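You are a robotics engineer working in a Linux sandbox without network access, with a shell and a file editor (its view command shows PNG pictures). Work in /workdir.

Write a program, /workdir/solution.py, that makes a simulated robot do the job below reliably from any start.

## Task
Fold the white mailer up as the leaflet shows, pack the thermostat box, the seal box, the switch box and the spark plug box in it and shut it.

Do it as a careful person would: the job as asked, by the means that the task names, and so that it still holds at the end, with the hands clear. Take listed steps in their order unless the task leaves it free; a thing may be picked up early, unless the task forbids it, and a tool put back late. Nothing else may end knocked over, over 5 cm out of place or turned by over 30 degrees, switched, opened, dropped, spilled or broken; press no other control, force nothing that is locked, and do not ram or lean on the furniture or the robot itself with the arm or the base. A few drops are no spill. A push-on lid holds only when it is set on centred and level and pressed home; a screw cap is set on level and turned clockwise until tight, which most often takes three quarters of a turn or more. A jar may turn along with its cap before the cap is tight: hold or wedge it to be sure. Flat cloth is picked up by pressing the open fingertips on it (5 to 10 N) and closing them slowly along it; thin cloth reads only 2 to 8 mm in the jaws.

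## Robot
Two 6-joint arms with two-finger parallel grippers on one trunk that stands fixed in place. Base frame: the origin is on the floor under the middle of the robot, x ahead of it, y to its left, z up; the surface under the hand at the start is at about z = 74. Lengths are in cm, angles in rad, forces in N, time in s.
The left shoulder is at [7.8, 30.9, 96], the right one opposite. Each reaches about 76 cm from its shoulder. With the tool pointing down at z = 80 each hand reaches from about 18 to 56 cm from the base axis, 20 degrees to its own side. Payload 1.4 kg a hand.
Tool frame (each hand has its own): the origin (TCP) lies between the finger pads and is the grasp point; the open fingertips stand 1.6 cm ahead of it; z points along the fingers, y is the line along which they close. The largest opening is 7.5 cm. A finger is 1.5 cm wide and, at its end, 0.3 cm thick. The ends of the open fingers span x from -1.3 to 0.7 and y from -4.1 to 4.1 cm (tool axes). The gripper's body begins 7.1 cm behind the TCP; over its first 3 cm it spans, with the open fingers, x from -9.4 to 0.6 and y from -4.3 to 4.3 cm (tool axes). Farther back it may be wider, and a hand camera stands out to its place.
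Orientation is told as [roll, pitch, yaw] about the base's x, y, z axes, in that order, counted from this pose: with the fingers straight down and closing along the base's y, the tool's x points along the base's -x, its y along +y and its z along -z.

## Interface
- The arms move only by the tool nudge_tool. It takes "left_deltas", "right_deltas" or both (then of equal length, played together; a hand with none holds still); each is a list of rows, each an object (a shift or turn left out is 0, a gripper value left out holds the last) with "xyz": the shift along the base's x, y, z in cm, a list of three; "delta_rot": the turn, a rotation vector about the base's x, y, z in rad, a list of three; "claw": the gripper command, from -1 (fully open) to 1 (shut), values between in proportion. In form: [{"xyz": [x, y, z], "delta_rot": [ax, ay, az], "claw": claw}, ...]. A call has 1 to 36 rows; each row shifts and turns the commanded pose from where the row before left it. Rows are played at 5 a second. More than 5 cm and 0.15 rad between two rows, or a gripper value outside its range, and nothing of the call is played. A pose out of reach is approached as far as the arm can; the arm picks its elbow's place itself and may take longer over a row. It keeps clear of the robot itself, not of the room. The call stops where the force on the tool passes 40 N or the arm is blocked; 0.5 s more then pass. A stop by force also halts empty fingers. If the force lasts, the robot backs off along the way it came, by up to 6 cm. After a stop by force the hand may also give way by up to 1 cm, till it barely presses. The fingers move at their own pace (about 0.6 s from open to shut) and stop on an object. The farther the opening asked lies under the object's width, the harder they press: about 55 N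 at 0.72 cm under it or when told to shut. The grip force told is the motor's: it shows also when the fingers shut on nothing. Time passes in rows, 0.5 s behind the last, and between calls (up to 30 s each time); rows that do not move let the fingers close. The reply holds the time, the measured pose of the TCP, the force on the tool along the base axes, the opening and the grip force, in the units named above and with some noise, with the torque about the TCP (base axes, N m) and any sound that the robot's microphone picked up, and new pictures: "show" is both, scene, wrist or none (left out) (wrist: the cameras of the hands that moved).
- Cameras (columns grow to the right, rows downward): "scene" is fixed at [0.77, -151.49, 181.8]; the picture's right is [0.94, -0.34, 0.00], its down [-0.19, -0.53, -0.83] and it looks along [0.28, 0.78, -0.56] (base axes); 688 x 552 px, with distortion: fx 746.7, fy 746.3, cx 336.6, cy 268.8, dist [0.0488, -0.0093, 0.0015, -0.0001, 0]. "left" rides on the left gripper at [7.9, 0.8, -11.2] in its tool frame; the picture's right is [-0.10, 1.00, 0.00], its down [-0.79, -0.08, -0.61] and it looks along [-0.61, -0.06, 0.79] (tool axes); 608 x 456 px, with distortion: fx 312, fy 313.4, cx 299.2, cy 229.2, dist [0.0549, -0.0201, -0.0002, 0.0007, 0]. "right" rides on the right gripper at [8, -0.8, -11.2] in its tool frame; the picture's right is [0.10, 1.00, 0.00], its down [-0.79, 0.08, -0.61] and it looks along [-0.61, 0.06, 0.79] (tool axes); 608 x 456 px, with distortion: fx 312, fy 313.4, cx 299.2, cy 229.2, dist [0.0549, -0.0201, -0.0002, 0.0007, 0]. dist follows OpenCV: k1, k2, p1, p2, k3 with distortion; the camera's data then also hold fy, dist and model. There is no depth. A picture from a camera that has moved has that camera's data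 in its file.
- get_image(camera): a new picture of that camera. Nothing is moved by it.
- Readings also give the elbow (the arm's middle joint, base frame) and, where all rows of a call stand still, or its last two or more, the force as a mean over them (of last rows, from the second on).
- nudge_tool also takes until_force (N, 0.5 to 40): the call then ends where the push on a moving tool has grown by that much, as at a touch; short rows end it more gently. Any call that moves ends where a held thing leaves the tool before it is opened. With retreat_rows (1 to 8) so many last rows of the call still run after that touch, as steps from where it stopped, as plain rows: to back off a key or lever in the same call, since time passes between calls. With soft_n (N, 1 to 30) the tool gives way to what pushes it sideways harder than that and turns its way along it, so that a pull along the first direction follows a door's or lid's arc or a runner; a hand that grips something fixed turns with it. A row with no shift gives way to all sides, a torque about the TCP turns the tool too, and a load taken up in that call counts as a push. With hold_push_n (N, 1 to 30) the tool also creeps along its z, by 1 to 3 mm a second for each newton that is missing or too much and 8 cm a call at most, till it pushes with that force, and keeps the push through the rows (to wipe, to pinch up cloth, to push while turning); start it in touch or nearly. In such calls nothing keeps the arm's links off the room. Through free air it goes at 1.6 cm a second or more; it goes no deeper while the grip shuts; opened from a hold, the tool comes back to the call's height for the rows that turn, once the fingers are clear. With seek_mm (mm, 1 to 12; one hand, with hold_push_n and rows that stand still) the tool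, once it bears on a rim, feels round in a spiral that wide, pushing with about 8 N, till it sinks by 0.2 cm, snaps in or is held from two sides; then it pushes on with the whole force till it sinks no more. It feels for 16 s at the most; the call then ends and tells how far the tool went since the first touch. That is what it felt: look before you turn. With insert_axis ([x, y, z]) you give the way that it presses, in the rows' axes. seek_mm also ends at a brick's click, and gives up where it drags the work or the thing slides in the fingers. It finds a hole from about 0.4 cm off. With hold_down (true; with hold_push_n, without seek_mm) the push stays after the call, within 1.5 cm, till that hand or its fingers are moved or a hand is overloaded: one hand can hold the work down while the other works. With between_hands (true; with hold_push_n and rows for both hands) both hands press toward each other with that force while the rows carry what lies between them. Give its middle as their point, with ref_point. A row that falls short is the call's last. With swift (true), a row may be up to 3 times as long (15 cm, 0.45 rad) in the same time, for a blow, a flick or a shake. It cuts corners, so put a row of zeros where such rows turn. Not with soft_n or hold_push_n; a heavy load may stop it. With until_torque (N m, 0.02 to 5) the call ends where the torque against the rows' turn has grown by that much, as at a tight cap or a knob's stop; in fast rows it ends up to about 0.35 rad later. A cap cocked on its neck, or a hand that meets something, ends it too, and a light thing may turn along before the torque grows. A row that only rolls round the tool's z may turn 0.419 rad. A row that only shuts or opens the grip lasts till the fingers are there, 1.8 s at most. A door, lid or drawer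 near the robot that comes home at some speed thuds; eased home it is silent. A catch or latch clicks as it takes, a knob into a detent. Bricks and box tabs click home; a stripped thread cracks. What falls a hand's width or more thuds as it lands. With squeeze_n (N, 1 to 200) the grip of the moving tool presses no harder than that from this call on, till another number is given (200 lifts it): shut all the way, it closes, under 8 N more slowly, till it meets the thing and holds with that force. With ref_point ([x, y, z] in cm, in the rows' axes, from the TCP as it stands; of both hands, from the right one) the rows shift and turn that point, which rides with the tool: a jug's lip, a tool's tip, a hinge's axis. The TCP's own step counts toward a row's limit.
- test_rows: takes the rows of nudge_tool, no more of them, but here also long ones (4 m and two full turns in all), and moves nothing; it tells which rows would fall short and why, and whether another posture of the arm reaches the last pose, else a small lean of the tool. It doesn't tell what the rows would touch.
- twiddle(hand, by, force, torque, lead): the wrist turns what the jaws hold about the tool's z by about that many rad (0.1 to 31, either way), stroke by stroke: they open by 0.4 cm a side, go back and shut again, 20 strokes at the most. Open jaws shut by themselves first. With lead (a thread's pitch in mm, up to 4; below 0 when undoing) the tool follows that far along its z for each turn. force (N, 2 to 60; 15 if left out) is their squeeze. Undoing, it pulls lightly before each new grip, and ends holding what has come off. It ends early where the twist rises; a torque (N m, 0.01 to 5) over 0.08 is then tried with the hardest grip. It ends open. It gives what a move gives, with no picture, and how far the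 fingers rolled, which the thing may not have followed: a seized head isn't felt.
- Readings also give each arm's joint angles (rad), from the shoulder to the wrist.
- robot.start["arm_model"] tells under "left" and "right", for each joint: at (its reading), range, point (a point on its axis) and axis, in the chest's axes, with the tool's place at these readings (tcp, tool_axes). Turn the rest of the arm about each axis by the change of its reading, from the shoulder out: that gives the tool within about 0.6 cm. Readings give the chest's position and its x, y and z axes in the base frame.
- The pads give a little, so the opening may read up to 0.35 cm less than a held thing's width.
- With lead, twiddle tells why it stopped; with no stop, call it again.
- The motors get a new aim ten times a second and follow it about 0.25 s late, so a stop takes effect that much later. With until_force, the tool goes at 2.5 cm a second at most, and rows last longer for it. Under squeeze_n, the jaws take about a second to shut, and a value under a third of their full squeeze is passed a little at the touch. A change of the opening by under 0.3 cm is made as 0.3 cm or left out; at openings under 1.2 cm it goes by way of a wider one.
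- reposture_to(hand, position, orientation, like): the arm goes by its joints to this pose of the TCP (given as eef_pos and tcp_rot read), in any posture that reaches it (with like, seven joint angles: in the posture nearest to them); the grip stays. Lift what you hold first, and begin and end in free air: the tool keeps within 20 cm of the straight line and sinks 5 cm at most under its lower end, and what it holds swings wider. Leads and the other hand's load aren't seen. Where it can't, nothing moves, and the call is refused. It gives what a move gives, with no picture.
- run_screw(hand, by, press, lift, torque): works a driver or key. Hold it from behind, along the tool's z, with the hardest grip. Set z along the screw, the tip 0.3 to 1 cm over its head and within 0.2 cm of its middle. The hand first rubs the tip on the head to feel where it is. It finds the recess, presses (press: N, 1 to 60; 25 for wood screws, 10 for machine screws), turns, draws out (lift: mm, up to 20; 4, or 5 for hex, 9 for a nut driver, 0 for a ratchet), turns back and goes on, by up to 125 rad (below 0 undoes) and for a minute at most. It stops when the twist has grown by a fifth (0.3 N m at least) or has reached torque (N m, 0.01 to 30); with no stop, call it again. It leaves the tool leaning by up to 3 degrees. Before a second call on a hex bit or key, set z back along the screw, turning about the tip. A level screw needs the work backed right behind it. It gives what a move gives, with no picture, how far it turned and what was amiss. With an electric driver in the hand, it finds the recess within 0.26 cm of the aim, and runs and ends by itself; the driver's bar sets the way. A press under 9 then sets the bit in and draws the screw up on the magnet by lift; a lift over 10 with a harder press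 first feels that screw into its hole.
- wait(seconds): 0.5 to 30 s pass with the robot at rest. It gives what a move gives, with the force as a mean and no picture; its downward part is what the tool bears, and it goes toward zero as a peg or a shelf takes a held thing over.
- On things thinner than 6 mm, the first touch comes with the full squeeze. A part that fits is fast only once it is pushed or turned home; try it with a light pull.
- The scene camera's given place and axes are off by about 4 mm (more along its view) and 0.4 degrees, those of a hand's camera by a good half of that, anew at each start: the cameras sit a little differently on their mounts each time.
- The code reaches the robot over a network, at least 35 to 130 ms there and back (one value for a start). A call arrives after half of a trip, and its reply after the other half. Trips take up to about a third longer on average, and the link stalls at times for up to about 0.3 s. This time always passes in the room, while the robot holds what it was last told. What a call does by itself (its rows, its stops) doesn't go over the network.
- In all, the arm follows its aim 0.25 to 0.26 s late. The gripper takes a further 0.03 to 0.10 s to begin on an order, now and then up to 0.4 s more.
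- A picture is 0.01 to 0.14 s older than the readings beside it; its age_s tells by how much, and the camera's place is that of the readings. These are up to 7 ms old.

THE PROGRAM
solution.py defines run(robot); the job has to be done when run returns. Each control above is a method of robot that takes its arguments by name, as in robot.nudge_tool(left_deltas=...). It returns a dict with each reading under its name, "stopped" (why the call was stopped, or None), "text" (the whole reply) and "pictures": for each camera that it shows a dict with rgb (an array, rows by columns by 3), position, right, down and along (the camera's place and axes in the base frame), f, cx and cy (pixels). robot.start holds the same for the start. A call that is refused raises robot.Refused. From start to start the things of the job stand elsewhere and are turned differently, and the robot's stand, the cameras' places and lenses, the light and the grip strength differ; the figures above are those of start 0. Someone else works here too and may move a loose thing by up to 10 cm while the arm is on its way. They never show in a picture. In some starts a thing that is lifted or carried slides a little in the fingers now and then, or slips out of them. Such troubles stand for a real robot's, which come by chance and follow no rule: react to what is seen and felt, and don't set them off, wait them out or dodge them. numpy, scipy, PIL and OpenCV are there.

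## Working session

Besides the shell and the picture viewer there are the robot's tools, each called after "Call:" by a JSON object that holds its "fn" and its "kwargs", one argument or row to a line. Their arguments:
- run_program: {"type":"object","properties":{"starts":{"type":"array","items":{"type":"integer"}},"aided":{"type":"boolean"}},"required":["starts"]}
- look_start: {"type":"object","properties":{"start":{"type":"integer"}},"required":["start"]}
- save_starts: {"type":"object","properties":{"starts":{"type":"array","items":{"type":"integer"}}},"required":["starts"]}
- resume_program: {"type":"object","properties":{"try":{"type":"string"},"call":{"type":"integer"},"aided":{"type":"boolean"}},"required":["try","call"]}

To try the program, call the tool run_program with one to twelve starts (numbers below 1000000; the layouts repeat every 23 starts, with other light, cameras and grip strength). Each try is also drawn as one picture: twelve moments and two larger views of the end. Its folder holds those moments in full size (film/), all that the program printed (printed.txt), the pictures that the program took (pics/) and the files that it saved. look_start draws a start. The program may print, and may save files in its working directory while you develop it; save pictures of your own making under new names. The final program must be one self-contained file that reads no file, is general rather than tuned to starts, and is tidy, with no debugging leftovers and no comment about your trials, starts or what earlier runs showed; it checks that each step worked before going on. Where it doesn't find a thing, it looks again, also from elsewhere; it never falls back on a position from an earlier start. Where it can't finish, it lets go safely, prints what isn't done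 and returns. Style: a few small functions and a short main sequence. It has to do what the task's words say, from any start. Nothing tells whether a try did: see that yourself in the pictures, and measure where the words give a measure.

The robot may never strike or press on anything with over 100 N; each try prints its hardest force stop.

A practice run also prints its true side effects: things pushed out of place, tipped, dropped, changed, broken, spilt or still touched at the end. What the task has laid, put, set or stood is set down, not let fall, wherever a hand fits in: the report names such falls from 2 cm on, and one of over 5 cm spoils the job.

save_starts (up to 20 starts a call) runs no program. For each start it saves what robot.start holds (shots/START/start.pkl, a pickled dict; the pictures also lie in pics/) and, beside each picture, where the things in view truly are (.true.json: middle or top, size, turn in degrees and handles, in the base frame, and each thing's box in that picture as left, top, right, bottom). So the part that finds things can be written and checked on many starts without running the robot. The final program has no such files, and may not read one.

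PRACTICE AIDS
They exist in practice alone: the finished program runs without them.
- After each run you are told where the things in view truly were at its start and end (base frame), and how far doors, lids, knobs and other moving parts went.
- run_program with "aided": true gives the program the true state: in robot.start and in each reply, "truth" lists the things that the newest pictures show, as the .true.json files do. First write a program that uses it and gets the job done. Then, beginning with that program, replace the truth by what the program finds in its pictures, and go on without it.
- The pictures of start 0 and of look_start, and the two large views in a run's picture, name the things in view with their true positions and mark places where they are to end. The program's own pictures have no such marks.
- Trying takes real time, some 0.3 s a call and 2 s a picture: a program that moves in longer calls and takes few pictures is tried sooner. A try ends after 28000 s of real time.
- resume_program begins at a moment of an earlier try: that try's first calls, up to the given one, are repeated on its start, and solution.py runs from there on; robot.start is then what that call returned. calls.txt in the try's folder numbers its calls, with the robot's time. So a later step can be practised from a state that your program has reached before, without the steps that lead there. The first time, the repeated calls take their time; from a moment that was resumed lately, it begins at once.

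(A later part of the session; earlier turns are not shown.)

Call:
{"fn": "run_program", "kwargs": {
  "starts": [10],
  "aided": true
}}

```text
start 10: the program ran to its end; ended at 0 s after 5 calls; force stops 0; side effects: none; picture: runs/003_start10/film.png
truly, at the start (base frame, cm): white mailer middle [42.2, -2.6, 74.1], turned -86.0 degrees; thermostat box middle [49.8, 17.7, 75.3], turned 45.0 degrees; white mailer inside top [42.6, -2.6, 74.3], turned -86.0 degrees; seal box middle [53.3, 30.8, 74.9], turned -37.0 degrees; switch box middle [35.6, -35.3, 75.3], turned 53.0 degrees; spark plug box middle [32.7, -54.9, 75.1], turned -136.0 degrees; white mailer right front ear middle [35.0, -13.8, 74.1], turned to -0.0 degrees (shut 90.0, open 0.0); white mailer right inner wall middle [43.3, -20.7, 74.1], turned to -0.0 degrees (shut 90.0, open 0.0); white mailer right wall top middle [43.1, -17.5, 74.1], turned to -0.0 degrees (shut 90.0, open 0.0); white mailer right outer wall middle [42.9, -14.3, 74.1], turned to -0.0 degrees (shut 90.0, open 0.0); white mailer front wall middle [34.2, -3.1, 74.1], turned to 0.0 degrees (shut 90.0, open 0.0); white mailer right back ear middle [50.8, -12.8, 74.1], turned to 0.0 degrees (shut 90.0, open 0.0); white mailer back wall middle [50.2, -2.1, 74.1], turned to -0.0 degrees (shut 90.0, open 0.0); white mailer right lid wing middle [58.7, -11.3, 74.1], turned to 0.0 degrees (shut 90.0, open 0.0); white mailer left front ear middle [33.6, 7.6, 74.1], turned to -0.0 degrees (shut 90.0, open 0.0); nail brush middle [55.9, -45.0, 75.7], turned -85.0 degrees
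truly, at the end (base frame, cm): white mailer middle [42.2, -2.6, 74.1], turned -86.0 degrees; thermostat box middle [49.8, 17.7, 75.3], turned 45.0 degrees; white mailer inside top [42.6, -2.6, 74.3], turned -86.0 degrees; seal box middle [53.3, 30.8, 74.9], turned -37.0 degrees; switch box middle [35.6, -35.3, 75.3], turned 53.0 degrees; spark plug box middle [32.7, -54.9, 75.1], turned -136.0 degrees; white mailer right front ear middle [35.0, -13.8, 74.1], turned to -0.0 degrees (shut 90.0, open 0.0); white mailer right inner wall middle [43.3, -20.7, 74.1], turned to -0.0 degrees (shut 90.0, open 0.0); white mailer right wall top middle [43.1, -17.5, 74.1], turned to -0.0 degrees (shut 90.0, open 0.0); white mailer right outer wall middle [42.9, -14.3, 74.1], turned to -0.0 degrees (shut 90.0, open 0.0); white mailer front wall middle [34.2, -3.1, 74.1], turned to 0.0 degrees (shut 90.0, open 0.0); white mailer right back ear middle [50.8, -12.8, 74.1], turned to 0.0 degrees (shut 90.0, open 0.0); white mailer back wall middle [50.2, -2.1, 74.1], turned to -0.0 degrees (shut 90.0, open 0.0); white mailer right lid wing middle [58.7, -11.3, 74.1], turned to 0.0 degrees (shut 90.0, open 0.0); white mailer left front ear middle [33.6, 7.6, 74.1], turned to -0.0 degrees (shut 90.0, open 0.0); nail brush middle [55.9, -45.0, 75.7], turned -85.0 degrees
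truly, parts that move: white mailer right front ear turns from 90 (shut) to 0 (open) degrees: -0 at the start, -0 to -0 on the way, -0 at the end; white mailer right inner wall turns from 90 (shut) to 0 (open) degrees: -0 at the start, -0 to -0 on the way, -0 at the end; white mailer right wall top turns from 90 (shut) to 0 (open) degrees: -0 at the start, -0 to -0 on the way, -0 at the end; white mailer right outer wall turns from 90 (shut) to 0 (open) degrees: -0 at the start, -0 to -0 on the way, -0 at the end; white mailer front wall turns from 90 (shut) to 0 (open) degrees: 0 at the start, 0 to 0 on the way, 0 at the end; white mailer right back ear turns from 90 (shut) to 0 (open) degrees: 0 at the start, 0 to 0 on the way, 0 at the end; white mailer back wall turns from 90 (shut) to 0 (open) degrees: -0 at the start, -0 to -0 on the way, -0 at the end; white mailer right lid wing turns from 90 (shut) to 0 (open) degrees: 0 at the start, 0 to 0 on the way, 0 at the end
refused it found no way there; nothing moved
refused it found no way there; nothing moved
refused it found no way there; nothing moved
refused it found no way there; nothing moved
refused it found no way there; nothing moved
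```

```bash
cd /workdir; cat > kin.py <<'E'
import numpy as np, pickle
from scipy.spatial.transform import Rotation as Rot
R0=np.diag([-1.,1,-1])
def rpy2R(r): return Rot.from_euler('xyz',r).as_matrix()@R0
def R2rpy(R): return Rot.from_matrix(R@R0.T).as_euler('xyz')
def rod(a,t):
    K=np.array([[0,-a[2],a[1]],[a[2],0,-a[0]],[-a[1],a[0],0]])
    return np.eye(3)+np.sin(t)*K+(1-np.cos(t))*K@K
class Arm:
    def __init__(s,start,hand):
        m=start['arm_model'][hand]
        s.idx=[0,1,3,4,5,6]
        s.at=np.array(m['at'])[s.idx]; s.rng=np.array(m['range'])[s.idx]
        C=np.array(start['chest axes']).T; c=np.array(start['chest position'])
        s.pt=np.array(m['point'])[s.idx]@C.T+c; s.ax=np.array(m['axis'])[s.idx]@C.T
        s.ax/=np.linalg.norm(s.ax,axis=1)[:,None]
        s.tcp=C@np.array(m['tcp'])+c; s.R=Rot.from_matrix(C@np.array(m['tool_axes']).T).as_matrix()
    def fk(s,q,full=False):
        R=np.eye(3);t=np.zeros(3);P=[];A=[]
        for i in range(6):
            P.append(R@s.pt[i]+t);A.append(R@s.ax[i])
            Ri=rod(s.ax[i],q[i]-s.at[i])
            t=t+R@(s.pt[i]-Ri@s.pt[i]);R=R@Ri
        p=R@s.tcp+t
        if full: return p,R@s.R,np.array(P),np.array(A)
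        return p,R@s.R
    def ik(s,p,R,q0=None,it=60):
        q=(s.at if q0 is None else q0).copy()
        for k in range(it):
            pp,RR,P,A=s.fk(q,True)
            e=np.r_[(p-pp)/20,Rot.from_matrix(R@RR.T).as_rotvec()]
            if np.abs(e).max()<1e-4: break
            J=np.vstack([np.cross(A,pp-P).T/20,A.T])
            dq=J.T@np.linalg.solve(J@J.T+1e-3*np.eye(6),e)
            dq*=min(1,0.4/np.abs(dq).max())
            q=np.clip(q+dq,s.rng[:,0],s.rng[:,1])
        return q,np.abs(e).max()<2e-3
if __name__=='__main__':
    for k in [0,1,2,3,10]:
        st=pickle.load(open(f'shots/{k}/start.pkl','rb'))
        print(k,st['chest position'],st['chest axes'],st['left_eef_pos'],st['right_eef_pos'],st['right_tcp_rot'])
        a=Arm(st,'right'); print(a.pt[0], R2rpy(a.R))
    p,R,P,A=a.fk(np.array([0,0,np.pi/2,0,np.pi/2,0]),True)
    np.set_printoptions(precision=2,suppress=True)
    print(p,R,P,A)
    for pitch in [0,-0.3,-0.6,-0.9,0.3]:
        print('pitch',pitch)
        for z in [76,80,85,90,95,100,105]:
            ok=[r for r in range(10,80) if a.ik(np.array([6+r,-30,z]),rpy2R([0,pitch,0]))[1]]
            print('  z',z,(ok[0],ok[-1]) if ok else None)
E
python3 kin.py; cat runs/003_start10/calls.txt; ls runs/003_start10
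```

```text
0 [-0.01, 0.0, 96.0] [[1.0, -0.0004, 0.0], [0.0004, 1.0, 0.0], [0.0, 0.0, 1.0]] [35.92, 47.21, 95.26] [31.47, -23.63, 97.33] [0.012, -0.002, 0.004]
[  5.978  -30.0024  91.91  ] [ 0.01299637 -0.00257135  0.00288362]
1 [-0.01, 0.01, 96.0] [[1.0, -0.0004, 0.0], [0.0004, 1.0, 0.0], [0.0, 0.0, 1.0]] [26.0, 8.29, 98.89] [25.55, -47.48, 99.15] [-0.005, 0.002, -0.007]
[  5.978  -29.9924  91.91  ] [-0.00460411  0.00118363 -0.00750257]
2 [0.0, 0.0, 96.0] [[1.0, -0.0004, 0.0], [0.0004, 1.0, 0.0], [0.0, 0.0, 1.0]] [29.56, 15.42, 97.7] [25.15, -10.15, 101.91] [0.014, 0.003, 0.011]
[  5.988  -30.0024  91.91  ] [0.01312161 0.00418432 0.00967797]
3 [0.01, 0.01, 95.98] [[1.0, -0.0004, 0.0], [0.0004, 1.0, 0.0], [0.0, 0.0, 1.0]] [25.77, 46.94, 99.23] [35.13, -17.83, 95.27] [0.012, -0.003, 0.007]
[  5.998  -29.9924  91.89  ] [ 0.01218696 -0.00369494  0.00697772]
10 [-0.0, 0.01, 96.01] [[1.0, -0.0004, 0.0], [0.0004, 1.0, 0.0], [0.0, 0.0, 1.0]] [28.63, 42.7, 100.28] [32.1, -22.79, 95.11] [0.007, 0.0, 0.007]
[  5.988  -29.9924  91.92  ] [7.80038555e-03 6.99636948e-05 7.30038858e-03]
[ 56.51 -30.02 124.02] [[ 0.  0.  1.]
 [ 0.  1. -0.]
 [-1.  0.  0.]] [[  5.99 -29.99  91.92]
 [  7.99 -29.99  96.01]
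 [  7.99 -30.   122.41]
 [ 32.48 -30.   128.41]
 [ 39.89 -30.01 132.36]
 [ 43.41 -30.01 128.42]] [[ 0.  0.  1.]
 [ 0.  1.  0.]
 [ 0.  1. -0.]
 [ 0.  1. -0.]
 [ 0. -0. -1.]
 [ 1. -0.  0.]]
pitch 0
  z 76 (10, 49)
  z 80 (10, 48)
  z 85 (10, 47)
  z 90 (10, 45)
  z 95 (10, 41)
  z 100 (10, 35)
  z 105 None
pitch -0.3
  z 76 (13, 56)
  z 80 (10, 55)
  z 85 (10, 54)
  z 90 (10, 53)
  z 95 (10, 51)
  z 100 (10, 47)
  z 105 (11, 42)
pitch -0.6
  z 76 (21, 63)
  z 80 (18, 63)
  z 85 (10, 62)
  z 90 (10, 60)
  z 95 (10, 59)
  z 100 (10, 56)
  z 105 (10, 53)
pitch -0.9
  z 76 (27, 69)
  z 80 (27, 69)
  z 85 (23, 69)
  z 90 (15, 68)
  z 95 (11, 66)
  z 100 (10, 64)
  z 105 (10, 61)
pitch 0.3
  z 76 (10, 41)
  z 80 (10, 40)
  z 85 (10, 38)
  z 90 (10, 35)
  z 95 (10, 28)
  z 100 None
  z 105 None
film
film.png
pics
printed.txt
solution.pycat: runs/003_start10/calls.txt: No such file or directory
```

```bash
cd /workdir; cat > solution.py <<'E'
import numpy as np, cv2
from scipy.spatial.transform import Rotation as Rot
def run(robot):
    s=robot.start
    def go(hand,p,rot):
        r=robot.reposture_to(hand=hand,position=p,orientation=rot)
        print(r['text'])
    for i,(p,rot) in enumerate([([55,-3,100],[0,-0.7,0]),([63,-6,100],[0,-0.8,0]),([65,6,100],[0,-0.8,0.2]),([62,-6,92],[0,-0.7,0]),([62,6,92],[0,-0.7,0.2]),([46,-3,98],[0,-0.35,0.0]),([44,-3,92],[0,0,0.0])]):
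        try:
            go('right',p,rot)
        except robot.Refused as e:
            print('refused',e); continue
        r=robot.get_image(camera='right')
        print(r.keys())
        print(r['text'])
E
python3 - <<'E'
import json,numpy as np
from kin import *
c=json.load(open('shots/10/pics/000_scene.json'))
def ray(u,v): 
    d=np.array(c['along'])+np.array(c['right'])*(u-c['cx'])/c['f']+np.array(c['down'])*(v-c['cy'])/c['f']; return d
for uv in [(256,161),(425,162),(65,105),(72,382),(604,330),(558,45)]:
    d=ray(*uv);p=np.array(c['position']);print(p+d*(74-p[2])/d[2])
E
```

```text
[73.71695536  8.19955765 74.        ]
[ 68.24152476 -33.92141843  74.        ]
[94.87463316 55.44962544 74.        ]
[24.98105768 55.66555248 74.        ]
[ 21.59045041 -69.43725948  74.        ]
[ 96.07716235 -73.62894616  74.        ]
```

```bash
cd /workdir; sed -i 's/enumerate(\[.*\]):/enumerate([([55,-13,100],[0,-0.7,0]),([63,-22,100],[0,-0.8,0]),([63,-6,100],[0,-0.8,0.0]),([62,-22,92],[0,-0.7,0]),([62,-6,92],[0,-0.7,0.0]),([46,-3,98],[0,-0.35,0.0]),([42,-3,92],[0,0,0.0])]):/' solution.py; cat solution.py
```

```text
import numpy as np, cv2
from scipy.spatial.transform import Rotation as Rot
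def run(robot):
    s=robot.start
    def go(hand,p,rot):
        r=robot.reposture_to(hand=hand,position=p,orientation=rot)
        print(r['text'])
    for i,(p,rot) in enumerate([([55,-13,100],[0,-0.7,0]),([63,-22,100],[0,-0.8,0]),([63,-6,100],[0,-0.8,0.0]),([62,-22,92],[0,-0.7,0]),([62,-6,92],[0,-0.7,0.0]),([46,-3,98],[0,-0.35,0.0]),([42,-3,92],[0,0,0.0])]):
        try:
            go('right',p,rot)
        except robot.Refused as e:
            print('refused',e); continue
        r=robot.get_image(camera='right')
        print(r.keys())
        print(r['text'])
```

Call:
{"fn": "run_program", "kwargs": {
  "starts": [10],
  "aided": true
}}

```text
start 10: the program ran to its end; ended at 6 s after 13 calls; force stops 0; side effects: none; picture: runs/004_start10/film.png
truly, at the start (base frame, cm): white mailer middle [42.2, -2.6, 74.1], turned -86.0 degrees; thermostat box middle [49.8, 17.7, 75.3], turned 45.0 degrees; white mailer inside top [42.6, -2.6, 74.3], turned -86.0 degrees; seal box middle [53.3, 30.8, 74.9], turned -37.0 degrees; switch box middle [35.6, -35.3, 75.3], turned 53.0 degrees; spark plug box middle [32.7, -54.9, 75.1], turned -136.0 degrees; white mailer right front ear middle [35.0, -13.8, 74.1], turned to -0.0 degrees (shut 90.0, open 0.0); white mailer right inner wall middle [43.3, -20.7, 74.1], turned to -0.0 degrees (shut 90.0, open 0.0); white mailer right wall top middle [43.1, -17.5, 74.1], turned to -0.0 degrees (shut 90.0, open 0.0); white mailer right outer wall middle [42.9, -14.3, 74.1], turned to -0.0 degrees (shut 90.0, open 0.0); white mailer front wall middle [34.2, -3.1, 74.1], turned to 0.0 degrees (shut 90.0, open 0.0); white mailer right back ear middle [50.8, -12.8, 74.1], turned to 0.0 degrees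 (shut 90.0, open 0.0); white mailer back wall middle [50.2, -2.1, 74.1], turned to -0.0 degrees (shut 90.0, open 0.0); white mailer right lid wing middle [58.7, -11.3, 74.1], turned to 0.0 degrees (shut 90.0, open 0.0); white mailer left front ear middle [33.6, 7.6, 74.1], turned to -0.0 degrees (shut 90.0, open 0.0); nail brush middle [55.9, -45.0, 75.7], turned -85.0 degrees
truly, at the end (base frame, cm): white mailer middle [42.2, -2.6, 74.1], turned -86.0 degrees; thermostat box middle [49.8, 17.7, 75.3], turned 45.0 degrees; white mailer inside top [42.6, -2.6, 74.3], turned -86.0 degrees; seal box middle [53.3, 30.8, 74.9], turned -37.0 degrees; switch box middle [35.6, -35.3, 75.3], turned 53.0 degrees; spark plug box middle [32.7, -54.9, 75.1], turned -136.0 degrees; white mailer front wall middle [34.2, -3.1, 74.1], turned to 0.0 degrees (shut 90.0, open 0.0); white mailer back wall middle [50.2, -2.1, 74.1], turned to -0.0 degrees (shut 90.0, open 0.0); white mailer right outer wall middle [42.9, -14.3, 74.1], turned to -0.0 degrees (shut 90.0, open 0.0); white mailer left outer wall middle [41.4, 9.1, 74.1], turned to -0.0 degrees (shut 90.0, open 0.0); white mailer right front ear middle [35.0, -13.8, 74.1], turned to -0.0 degrees (shut 90.0, open 0.0); white mailer right back ear middle [50.8, -12.8, 74.1], turned to 0.0 degrees (shut 90.0, open 0.0); white mailer left front ear middle [33.6, 7.6, 74.1], turned to -0.0 degrees (shut 90.0, open 0.0); white mailer left back ear middle [49.4, 8.7, 74.1], turned to 0.0 degrees (shut 90.0, open 0.0); white mailer right wall top middle [43.1, -17.5, 74.1], turned to -0.0 degrees (shut 90.0, open 0.0); white mailer left wall top middle [41.2, 12.4, 74.1], turned to -0.0 degrees (shut 90.0, open 0.0)
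truly, parts that move: white mailer right front ear turns from 90 (shut) to 0 (open) degrees: -0 at the start, -0 to -0 on the way, -0 at the end; white mailer right inner wall turns from 90 (shut) to 0 (open) degrees: -0 at the start, -0 to -0 on the way, -0 at the end; white mailer right wall top turns from 90 (shut) to 0 (open) degrees: -0 at the start, -0 to -0 on the way, -0 at the end; white mailer right outer wall turns from 90 (shut) to 0 (open) degrees: -0 at the start, -0 to -0 on the way, -0 at the end; white mailer front wall turns from 90 (shut) to 0 (open) degrees: 0 at the start, 0 to 0 on the way, 0 at the end; white mailer right back ear turns from 90 (shut) to 0 (open) degrees: 0 at the start, 0 to 0 on the way, 0 at the end; white mailer back wall turns from 90 (shut) to 0 (open) degrees: -0 at the start, -0 to -0 on the way, -0 at the end; white mailer right lid wing turns from 90 (shut) to 0 (open) degrees: 0 at the start, 0 to 0 on the way, 0 at the end
689, 0.129]
right_elbow: [25.0, -26.9, 116.01]
chest position: [0.01, 0.01, 96.01]
chest axes: [[1.0, 0.0, -0.0001], [0.0, 1.0, 0.0], [0.0001, 0.0, 1.0]]
dict_keys(['stopped', 'text', 'taken', 'truth', 'pictures'])
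taken
clock: 4.4
left_eef_pos: [28.6, 42.72, 100.27]
left_tcp_rot: [0.007, 0.011, 0.01]
left_ft_force: [0.7, 0.5, 0.4]
left_ft_torque: [-0.02, 0.0, 0.01]
left_opening: 7.51
left_grip_force: 0.1
left_joint angles: [-0.436, 0.112, 0.0, 1.62, 1.419, 1.581, -0.426]
left_elbow: [10.51, 32.1, 122.19]
right_eef_pos: [61.82, -4.35, 92.93]
right_tcp_rot: [0.04, -0.725, 0.04]
right_ft_force: [-7.7, -2.9, -1.5]
right_ft_torque: [-0.08, -0.08, 0.05]
right_opening: 7.51
right_grip_force: 0.1
right_joint angles: [0.473, 1.021, 0.0, 0.62, 0.81, 1.815, 0.332]
right_elbow: [27.79, -18.81, 109.79]
chest position: [-0.0, 0.02, 96.01]
chest axes: [[1.0, 0.0001, 0.0], [-0.0001, 1.0, -0.0001], [0.0, 0.0001, 1.0]]
dict_keys(['stopped', 'text', 'taken', 'truth', 'pictures'])
taken
clock: 5.4
left_eef_pos: [28.61, 42.71, 100.27]
left_tcp_rot: [0.007, 0.012, 0.01]
left_ft_force: [0.1, 0.1, 0.0]
left_ft_torque: [0.03, -0.02, 0.04]
left_opening: 7.51
left_grip_force: 0.0
left_joint angles: [-0.436, 0.112, 0.0, 1.62, 1.419, 1.581, -0.426]
left_elbow: [10.51, 32.1, 122.19]
right_eef_pos: [47.71, -1.58, 98.5]
right_tcp_rot: [0.023, -0.433, 0.04]
right_ft_force: [2.9, 3.8, 3.2]
right_ft_torque: [-0.08, -0.19, 0.01]
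right_opening: 7.51
right_grip_force: 0.0
right_joint angles: [0.625, 0.81, 0.0, 0.675, 1.276, 1.785, 0.539]
right_elbow: [23.1, -17.6, 114.19]
chest position: [-0.02, 0.02, 96.01]
chest axes: [[1.0, 0.0, 0.0002], [0.0, 1.0, -0.0001], [-0.0002, 0.0001, 1.0]]
dict_keys(['stopped', 'text', 'taken', 'truth', 'pictures'])
taken
clock: 6.4
left_eef_pos: [28.61, 42.7, 100.27]
left_tcp_rot: [0.007, 0.012, 0.01]
left_ft_force: [0.3, 0.4, 0.4]
left_ft_torque: [0.0, -0.02, -0.03]
left_opening: 7.51
left_grip_force: 0.1
left_joint angles: [-0.435, 0.112, 0.0, 1.62, 1.419, 1.581, -0.426]
left_elbow: [10.51, 32.1, 122.19]
right_eef_pos: [42.73, -3.23, 91.86]
right_tcp_rot: [-0.016, -0.056, 0.016]
right_ft_force: [-3.1, -1.8, -2.8]
right_ft_torque: [0.0, 0.04, 0.05]
right_opening: 7.51
right_grip_force: 0.2
right_joint angles: [0.593, 0.948, 0.0, 0.677, 1.48, 1.614, 0.576]
right_elbow: [25.39, -16.9, 111.38]
chest position: [0.01, 0.01, 96.01]
chest axes: [[1.0, 0.0, -0.0001], [0.0, 1.0, 0.0], [0.0001, 0.0, 1.0]]
dict_keys(['stopped', 'text', 'taken', 'truth', 'pictures'])
taken
```

```bash
cd /workdir; ls runs/004_start10/pics; cat runs/004_start10/calls.txt; python3 -c "
import cv2,glob,numpy as np
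fs=sorted(glob.glob('runs/004_start10/pics/*right.png'));print(fs)
ims=[cv2.imread(f) for f in fs][-6:]
cv2.imwrite('pics/a.png',np.vstack([np.hstack(ims[:3]),np.hstack(ims[3:6])]))
"
```

```text
000_left.json
000_left.png
000_right.json
000_right.png
000_scene.json
000_scene.png
002_right.json
002_right.png
004_right.json
004_right.png
007_right.json
007_right.png
009_right.json
009_right.png
012_right.json
012_right.png
014_right.json
014_right.png
1 1.2 s reposture_to
2 1.2 s get_image
3 2.1 s reposture_to
4 2.2 s get_image
5 3.2 s reposture_to
6 3.2 s get_image
7 4.4 s reposture_to
8 4.5 s get_image
9 5.4 s reposture_to
10 5.5 s get_image
11 6.4 s reposture_to
12 6.4 s get_image
['runs/004_start10/pics/000_right.png', 'runs/004_start10/pics/002_right.png', 'runs/004_start10/pics/004_right.png', 'runs/004_start10/pics/007_right.png', 'runs/004_start10/pics/009_right.png', 'runs/004_start10/pics/012_right.png', 'runs/004_start10/pics/014_right.png']
```

View /workdir/pics/a.png

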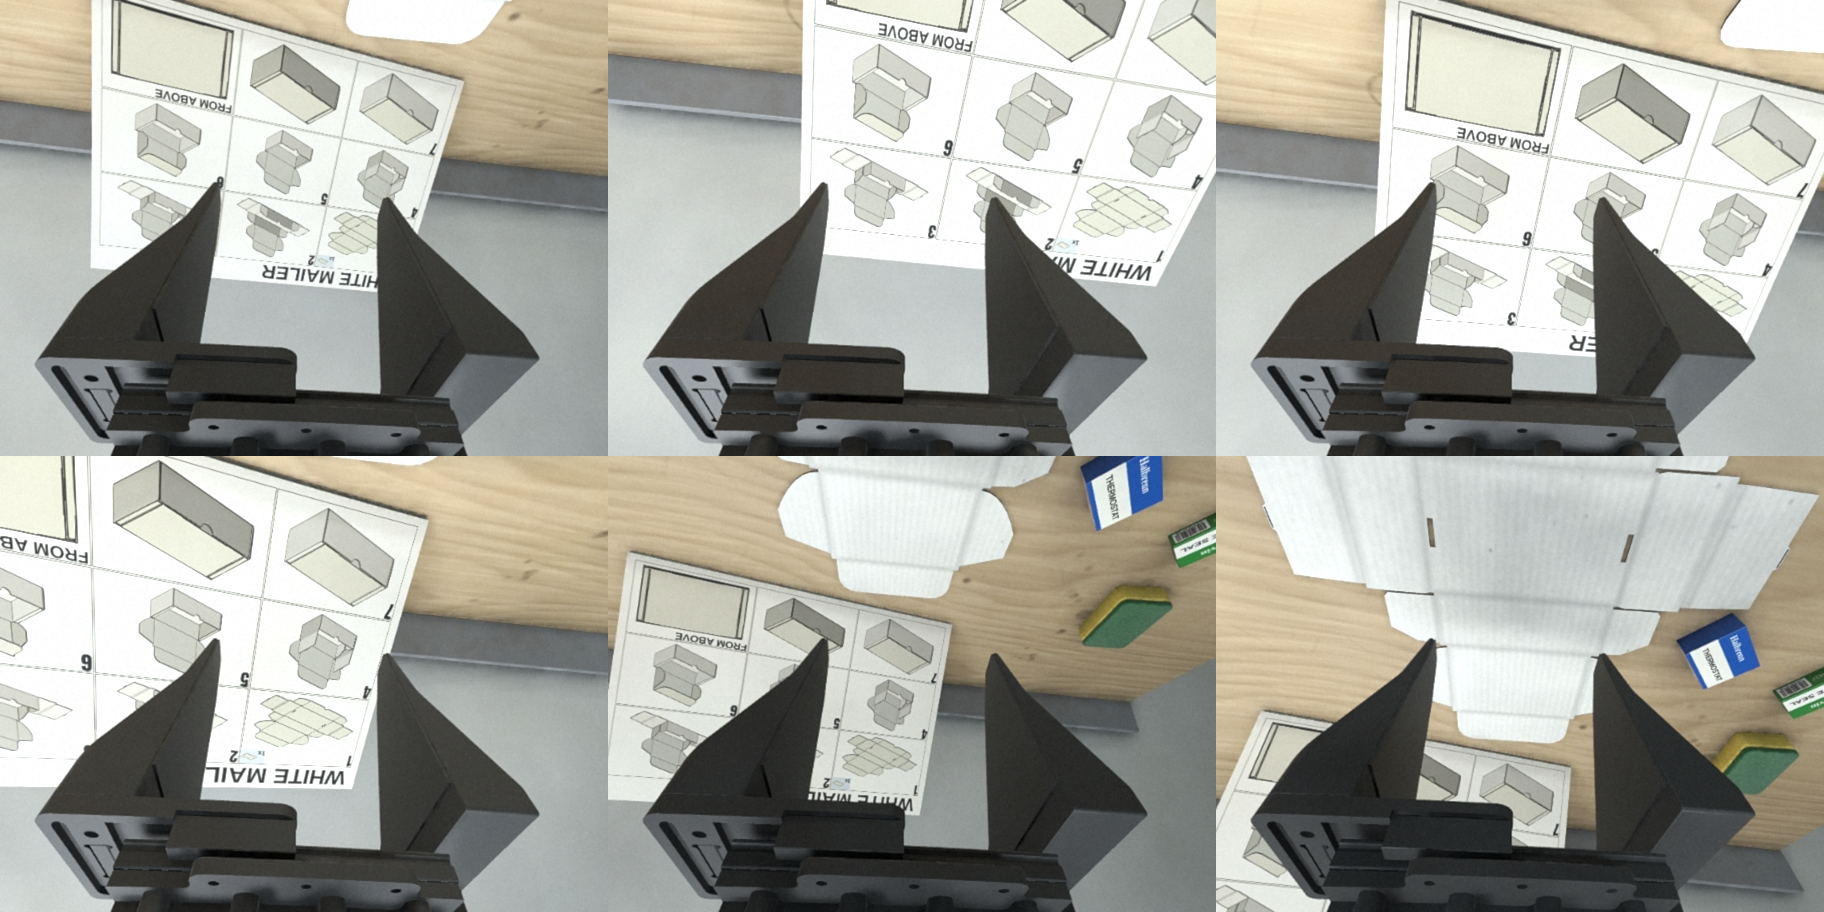

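```bash
cd /workdir; python3 -c "
import cv2,glob,numpy as np
a=cv2.imread('runs/004_start10/pics/004_right.png')[0:290,190:608][::-1,::-1]
b=cv2.imread('runs/004_start10/pics/009_right.png')[0:340,0:440][::-1,::-1]
a=cv2.resize(a,None,fx=3.5,fy=3.5,interpolation=cv2.INTER_CUBIC)
cv2.imwrite('pics/a.png',a)
cv2.imwrite('pics/b.png',cv2.resize(b,None,fx=3,fy=3,interpolation=cv2.INTER_CUBIC))
"
```

```text
(no output)
```

View /workdir/pics/a.png

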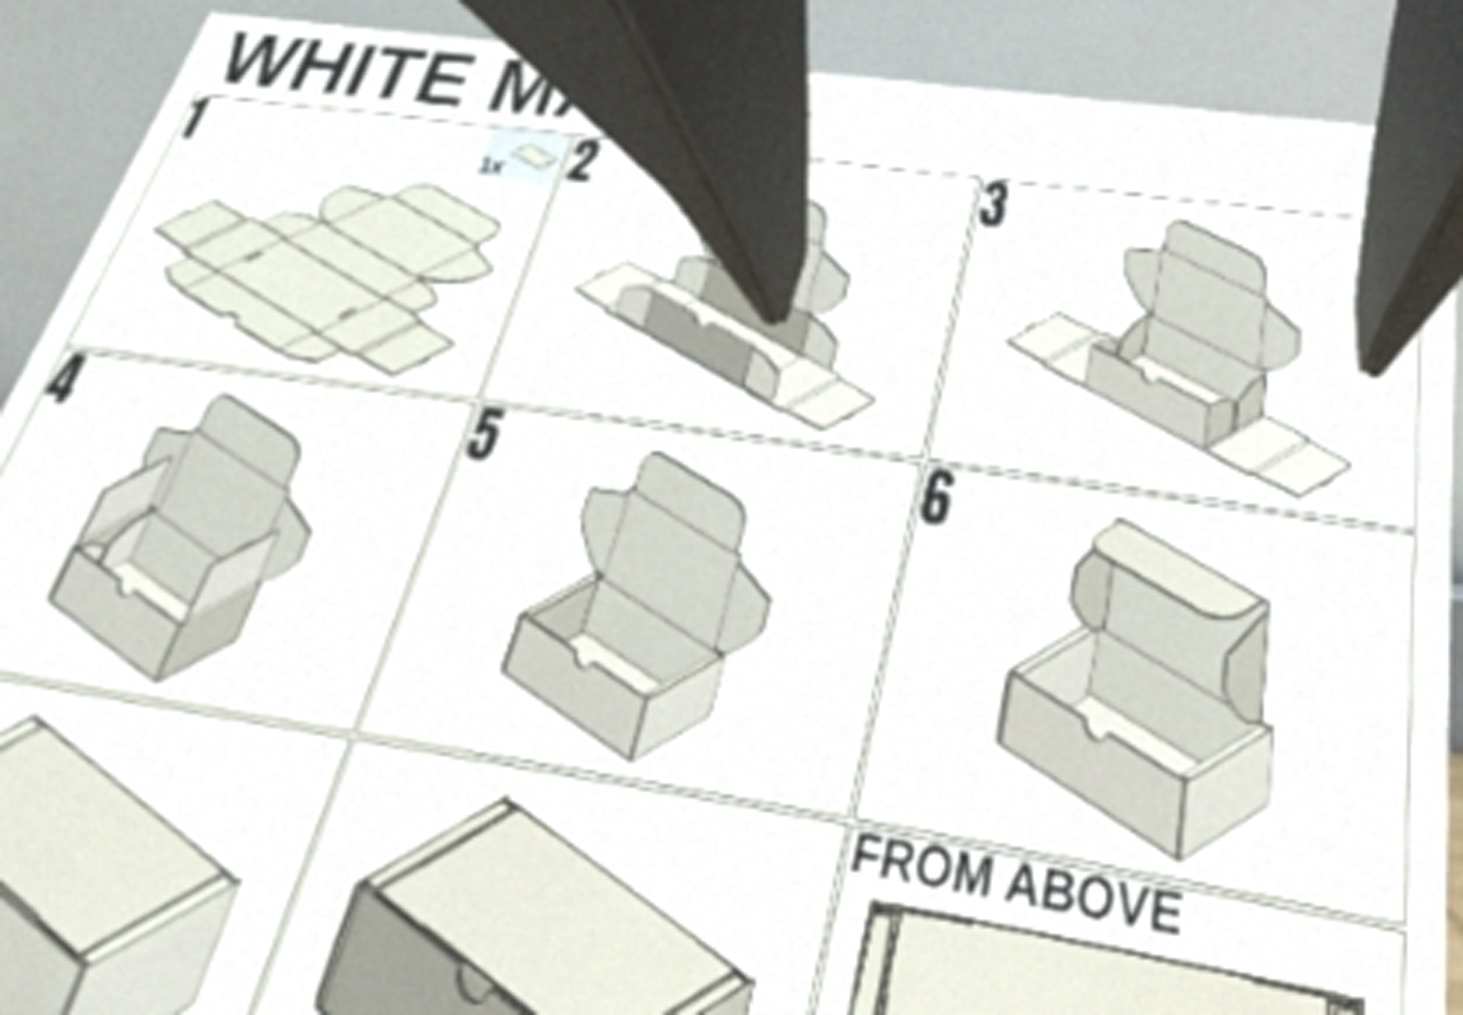

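View /workdir/pics/b.png

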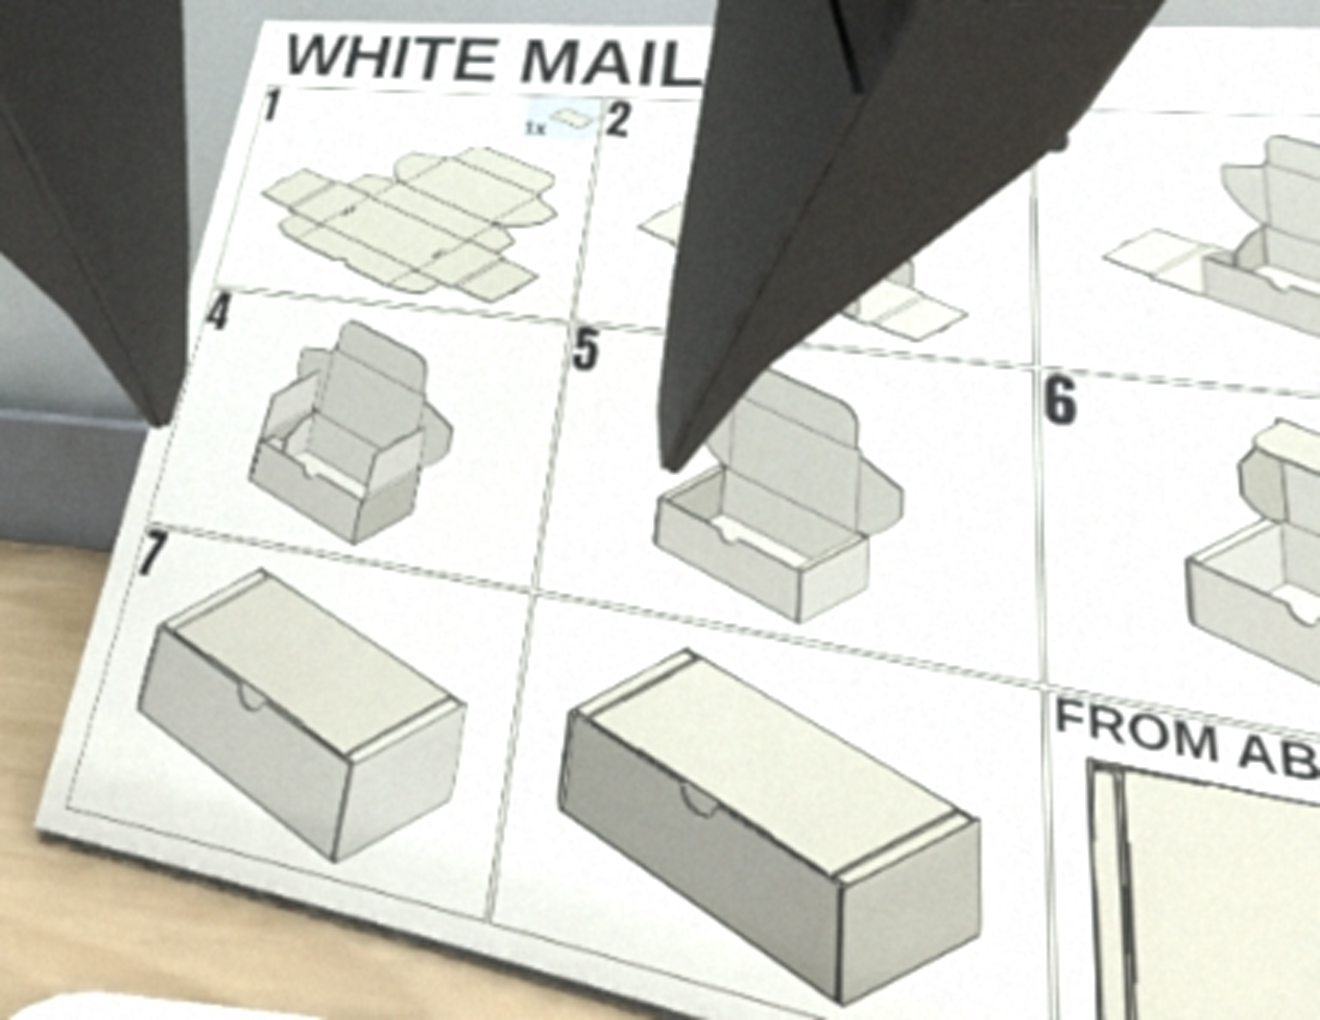

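```bash
cd /workdir; cat > geo.py <<'E'
import json,numpy as np,collections
acc=collections.defaultdict(lambda: collections.defaultdict(list))
for s in range(26):
    th={}
    for c in ['scene','left','right']:
        for t in json.load(open(f'shots/{s}/pics/000_{c}.true.json'))['things']:
            th[t['name']]=t
    m=th['white mailer']; a=np.radians(m['yaw']); R=np.array([[np.cos(a),-np.sin(a),0],[np.sin(a),np.cos(a),0],[0,0,1]])
    c=np.array(m['centre']); c[2]=74
    for n,t in th.items():
        if not n.startswith('white'): continue
        for k in ['centre','pivot','top']:
            if k in t: acc[n][k].append(R.T@(np.array(t[k])-c))
        if 'handles' in t: acc[n]['handle'].append(R.T@(np.array(t['handles'][0])-c))
        if 'axis' in t: acc[n]['axis'].append(R.T@np.array(t['axis']))
np.set_printoptions(precision=2,suppress=True)
for n in sorted(acc):
    print(n,len(acc[n].get('centre',[])),{k:np.mean(v,0) for k,v in acc[n].items()})
E
python3 geo.py
cat > cam.py <<'E'
import numpy as np,cv2,json
def load(f):
    c=json.load(open(f.replace('.png','.json'))); c['rgb']=cv2.imread(f)[:,:,::-1].copy(); return c
def proj(c,P):
    d=np.asarray(P,float)-np.array(c['position'])
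    z=d@np.array(c['along']);x=d@np.array(c['right'])/z;y=d@np.array(c['down'])/z
    k1,k2,p1,p2,k3=c['dist'];r2=x*x+y*y;r2c=np.minimum(r2,2.0);g=1+k1*r2c+k2*r2c**2+k3*r2c**3
    return np.stack([c['cx']+c['f']*(x*g+2*p1*x*y+p2*(r2+2*x*x)),c['cy']+c['fy']*(y*g+p1*(r2+2*y*y)+2*p2*x*y)],-1)
def ortho(c,centre,yaw,xs,ys,z,res=0.04):
    X,Y=np.meshgrid(np.arange(xs[0],xs[1],res),np.arange(ys[1],ys[0],-res))
    co,si=np.cos(yaw),np.sin(yaw)
    P=np.stack([centre[0]+co*X-si*Y,centre[1]+si*X+co*Y,np.full_like(X,z)],-1)
    uv=proj(c,P).astype(np.float32)
    return cv2.remap(c['rgb'],uv[...,0],uv[...,1],cv2.INTER_CUBIC)
E
python3 - <<'E'
from cam import *
c=load('shots/9/pics/000_scene.png')
o=ortho(c,[39.4,-4.5],np.radians(-91),(-23,23),(-13,29),74.2,0.04)
for x in range(-22,23,2):
    cv2.line(o,(int((x+23)/.04),0),(int((x+23)/.04),12),(255,0,0));cv2.putText(o,str(x),(int((x+23)/.04)-8,25),0,.4,(255,0,0))
for y in range(-12,29,2):
    cv2.line(o,(0,int((29-y)/.04)),(12,int((29-y)/.04)),(255,0,0));cv2.putText(o,str(y),(14,int((29-y)/.04)+4),0,.4,(255,0,0))
cv2.imwrite('pics/a.png',o[:,:,::-1])
E
```

```text
white mailer 26 {'centre': array([0. , 0. , 0.1])}
white mailer back wall 23 {'centre': array([-0.01,  8.06,  0.1 ]), 'pivot': array([-0.02,  5.15,  0.1 ]), 'axis': array([1., 0., 0.])}
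white mailer front wall 17 {'centre': array([ 0. , -8. ,  0.1]), 'pivot': array([-0.  , -5.16,  0.1 ]), 'axis': array([-1., -0.,  0.])}
white mailer inside 0 {'top': array([-0.01,  0.4 ,  0.3 ])}
white mailer left back ear 14 {'centre': array([-10.76,   7.86,   0.1 ]), 'pivot': array([-8.51,  8.09,  0.1 ]), 'handle': array([-12.44,   7.49,   0.1 ]), 'axis': array([-0.,  1.,  0.])}
white mailer left front ear 13 {'centre': array([-10.73,  -7.91,   0.1 ]), 'pivot': array([-8.49, -8.13,  0.1 ]), 'handle': array([-12.44,  -7.53,   0.1 ]), 'axis': array([-0.,  1.,  0.])}
white mailer left inner wall 10 {'centre': array([-18.13,  -0.03,   0.1 ]), 'pivot': array([-15.32,  -0.02,   0.1 ]), 'handle': array([-20.25,  -0.02,   0.1 ]), 'axis': array([-0.,  1.,  0.])}
white mailer left lid wing 16 {'centre': array([-9.84, 15.95,  0.1 ]), 'pivot': array([-7.75, 15.78,  0.1 ]), 'handle': array([-11.84,  16.97,   0.1 ]), 'axis': array([-0.,  1.,  0.])}
white mailer left outer wall 14 {'centre': array([-11.76,  -0.  ,   0.1 ]), 'pivot': array([-8.84,  0.01,  0.1 ]), 'axis': array([-0.,  1.,  0.])}
white mailer left wall top 12 {'centre': array([-14.99,  -0.01,   0.1 ]), 'pivot': array([-14.65,   0.  ,   0.1 ]), 'axis': array([-0.,  1.,  0.])}
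white mailer lid 17 {'centre': array([-0.06, 15.94,  0.1 ]), 'pivot': array([-0.03, 10.95,  0.1 ]), 'axis': array([1., 0., 0.])}
white mailer right back ear 19 {'centre': array([10.74,  7.92,  0.1 ]), 'pivot': array([8.47, 8.13, 0.1 ]), 'handle': array([12.43,  7.53,  0.1 ]), 'axis': array([ 0., -1.,  0.])}
white mailer right front ear 15 {'centre': array([10.73, -7.89,  0.1 ]), 'pivot': array([ 8.47, -8.13,  0.1 ]), 'handle': array([12.43, -7.52,  0.1 ]), 'axis': array([ 0., -1.,  0.])}
white mailer right inner wall 16 {'centre': array([18.13, -0.  ,  0.1 ]), 'pivot': array([15.32,  0.01,  0.1 ]), 'handle': array([20.23,  0.01,  0.1 ]), 'axis': array([ 0., -1.,  0.])}
white mailer right lid wing 18 {'centre': array([ 9.77, 15.98,  0.1 ]), 'pivot': array([ 7.68, 15.79,  0.1 ]), 'handle': array([11.78, 17.02,  0.1 ]), 'axis': array([ 0., -1.,  0.])}
white mailer right outer wall 19 {'centre': array([11.75, -0.  ,  0.1 ]), 'pivot': array([8.83, 0.01, 0.1 ]), 'axis': array([ 0., -1.,  0.])}
white mailer right wall top 18 {'centre': array([14.97, -0.  ,  0.1 ]), 'pivot': array([14.64,  0.  ,  0.1 ]), 'axis': array([ 0., -1.,  0.])}
white mailer tuck flap 16 {'centre': array([-0.09, 23.46,  0.1 ]), 'pivot': array([-0.06, 20.91,  0.1 ]), 'handle': array([-0.09, 25.24,  0.1 ]), 'axis': array([1., 0., 0.])}
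```

View /workdir/pics/a.png

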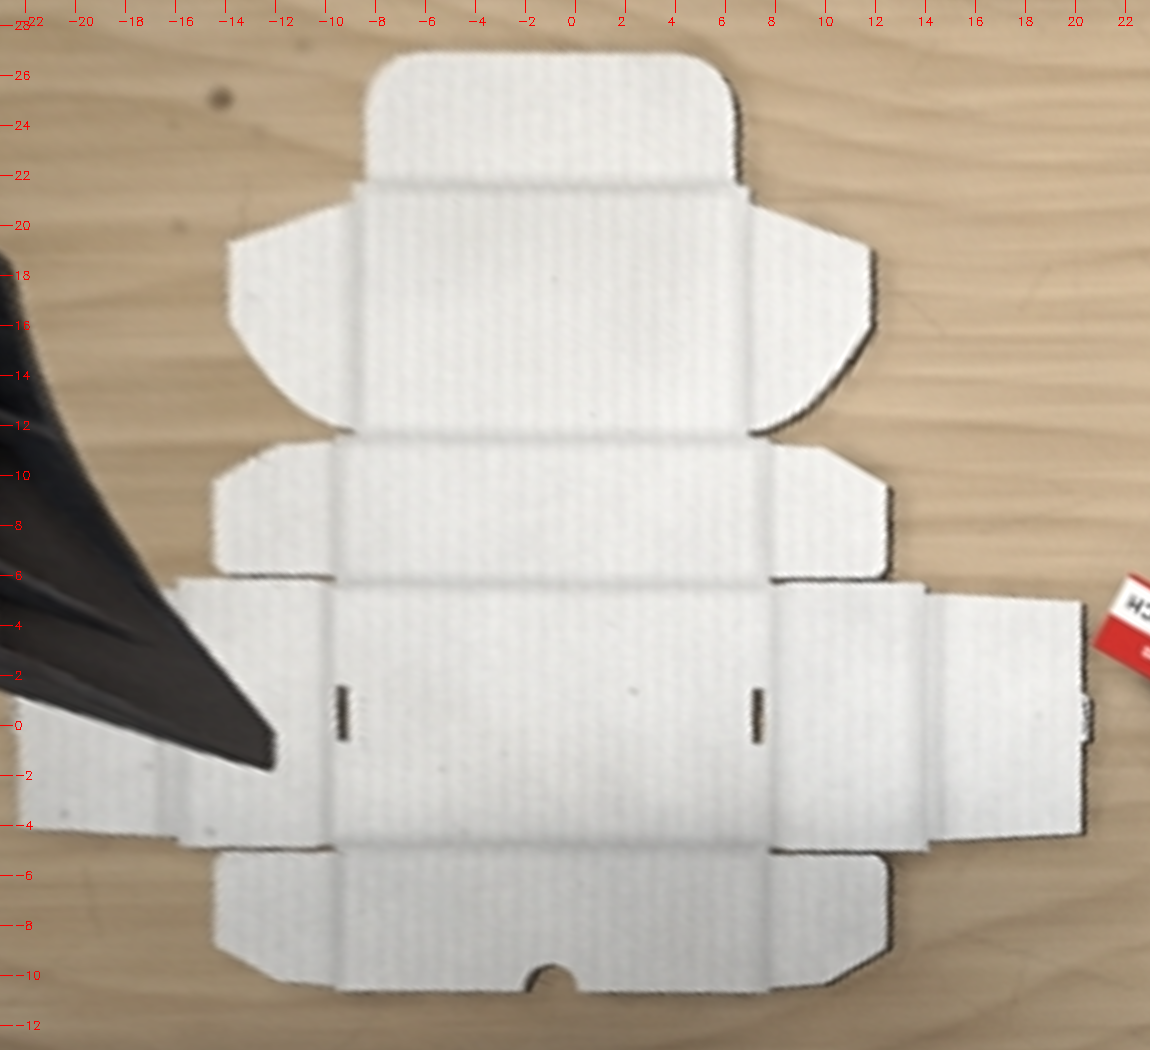

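```bash
cd /workdir; cat > solution.py <<'E'
import numpy as np, cv2, pickle
from scipy.spatial.transform import Rotation as Rot
def run(robot):
    s=robot.start
    out=[]
    def go(hand,p,rot):
        r=robot.reposture_to(hand=hand,position=p,orientation=rot)
        return r
    go('left',[38,18,97],[-0.0,-1.0,-1.57])
    for claw in [-1,1]:
        robot.nudge_tool(right_deltas=[{'claw':claw}]*3)
        for yaw in [0,0.8,1.57,2.3,-0.8,-1.3]:
            try:
                r=go('right',[38,-8,84],[0,0,yaw])
            except robot.Refused as e:
                print('refused',yaw,e); continue
            r=robot.wait(seconds=0.5)
            im=robot.get_image(camera='left')
            im2=robot.get_image(camera='scene')
            out.append((r,im['pictures'],im2['pictures']))
    pickle.dump(out,open('grip.pkl','wb'))
E
```

```text
(no output)
```

Call:
{"fn": "run_program", "kwargs": {
  "starts": [9]
}}

```text
start 9: the program ran to its end; ended at 32 s after 51 calls; force stops 0; side effects: none; picture: runs/005_start9/film.png
truly, at the start (base frame, cm): white mailer middle [39.4, -4.5, 74.1], turned -91.0 degrees; thermostat box middle [35.1, 28.5, 75.3], turned 165.0 degrees; white mailer inside top [39.8, -4.5, 74.3], turned -91.0 degrees; seal box middle [52.8, 32.2, 74.9], turned -61.0 degrees; switch box middle [40.7, -30.8, 75.3], turned 60.0 degrees; spark plug box middle [45.7, -41.7, 75.1], turned 151.0 degrees; white mailer right front ear middle [31.3, -15.0, 74.1], turned to -0.0 degrees (shut 90.0, open 0.0); white mailer front wall middle [31.4, -4.3, 74.1], turned to 0.0 degrees (shut 90.0, open 0.0); white mailer right outer wall middle [39.2, -16.2, 74.1], turned to -0.0 degrees (shut 90.0, open 0.0); white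 mailer right wall top middle [39.1, -19.4, 74.1], turned to -0.0 degrees (shut 90.0, open 0.0); white mailer right inner wall middle [39.0, -22.6, 74.1], turned to -0.0 degrees (shut 90.0, open 0.0); white mailer right back ear middle [47.1, -15.4, 74.1], turned to 0.0 degrees (shut 90.0, open 0.0); white mailer back wall middle [47.5, -4.7, 74.1], turned to -0.0 degrees (shut 90.0, open 0.0); white mailer left front ear middle [31.8, 6.5, 74.1], turned to -0.0 degrees (shut 90.0, open 0.0); white mailer left outer wall middle [39.7, 7.3, 74.1], turned to -0.0 degrees (shut 90.0, open 0.0); white mailer left wall top middle [39.8, 10.5, 74.1], turned to -0.0 degrees (shut 90.0, open 0.0)
truly, at the end (base frame, cm): white mailer middle [39.4, -4.5, 74.1], turned -91.0 degrees; thermostat box middle [35.1, 28.5, 75.3], turned 165.0 degrees; white mailer inside top [39.8, -4.5, 74.3], turned -91.0 degrees; seal box middle [52.8, 32.2, 74.9], turned -61.0 degrees; switch box middle [40.7, -30.8, 75.3], turned 60.0 degrees; spark plug box middle [45.7, -41.7, 75.1], turned 151.0 degrees; white mailer front wall middle [31.4, -4.3, 74.1], turned to 0.0 degrees (shut 90.0, open 0.0); white mailer right outer wall middle [39.2, -16.2, 74.1], turned to -0.0 degrees (shut 90.0, open 0.0); white mailer right front ear middle [31.3, -15.0, 74.1], turned to -0.0 degrees (shut 90.0, open 0.0); white mailer back wall middle [47.5, -4.7, 74.1], turned to -0.0 degrees (shut 90.0, open 0.0); white mailer right wall top middle [39.1, -19.4, 74.1], turned to -0.0 degrees (shut 90.0, open 0.0); white mailer right back ear middle [47.1, -15.4, 74.1], turned to 0.0 degrees (shut 90.0, open 0.0); white mailer right inner wall middle [39.0, -22.6, 74.1], turned to -0.0 degrees (shut 90.0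, open 0.0); white mailer left outer wall middle [39.7, 7.3, 74.1], turned to -0.0 degrees (shut 90.0, open 0.0); white mailer left front ear middle [31.8, 6.5, 74.1], turned to -0.0 degrees (shut 90.0, open 0.0); white mailer left back ear middle [47.6, 6.1, 74.1], turned to 0.0 degrees (shut 90.0, open 0.0)
truly, parts that move: white mailer right front ear turns from 90 (shut) to 0 (open) degrees: -0 at the start, -0 to -0 on the way, -0 at the end; white mailer front wall turns from 90 (shut) to 0 (open) degrees: 0 at the start, 0 to 0 on the way, 0 at the end; white mailer right outer wall turns from 90 (shut) to 0 (open) degrees: -0 at the start, -0 to -0 on the way, -0 at the end; white mailer right wall top turns from 90 (shut) to 0 (open) degrees: -0 at the start, -0 to -0 on the way, -0 at the end; white mailer right inner wall turns from 90 (shut) to 0 (open) degrees: -0 at the start, -0 to -0 on the way, -0 at the end; white mailer right back ear turns from 90 (shut) to 0 (open) degrees: 0 at the start, 0 to 0 on the way, 0 at the end; white mailer back wall turns from 90 (shut) to 0 (open) degrees: -0 at the start, -0 to -0 on the way, -0 at the end; white mailer left front ear turns from 90 (shut) to 0 (open) degrees: -0 at the start, -0 to -0 on the way, -0 at the end
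```

```bash
cd /workdir; ls runs/005_start9; python3 -c "
import cv2,pickle,numpy as np
o=pickle.load(open('runs/005_start9/grip.pkl','rb'))
ims=[x[1]['left']['rgb'][::-1,::-1,::-1] for x in o]
ims=[(255*(i/255.)**0.55).astype(np.uint8)[100:456,100:560] for i in ims]
cv2.imwrite('pics/a.png',np.vstack([np.hstack(ims[k:k+4]) for k in (0,4,8)]))
ims=[x[2]['scene']['rgb'][:,:,::-1] for x in o]
ims=[(255*(i/255.)**0.55).astype(np.uint8)[0:400,50:450] for i in ims]
cv2.imwrite('pics/b.png',np.vstack([np.hstack(ims[k:k+4]) for k in (0,4,8)]))
"
```

```text
calls.txt
film
film.png
grip.pkl
pics
printed.txt
solution.py
```

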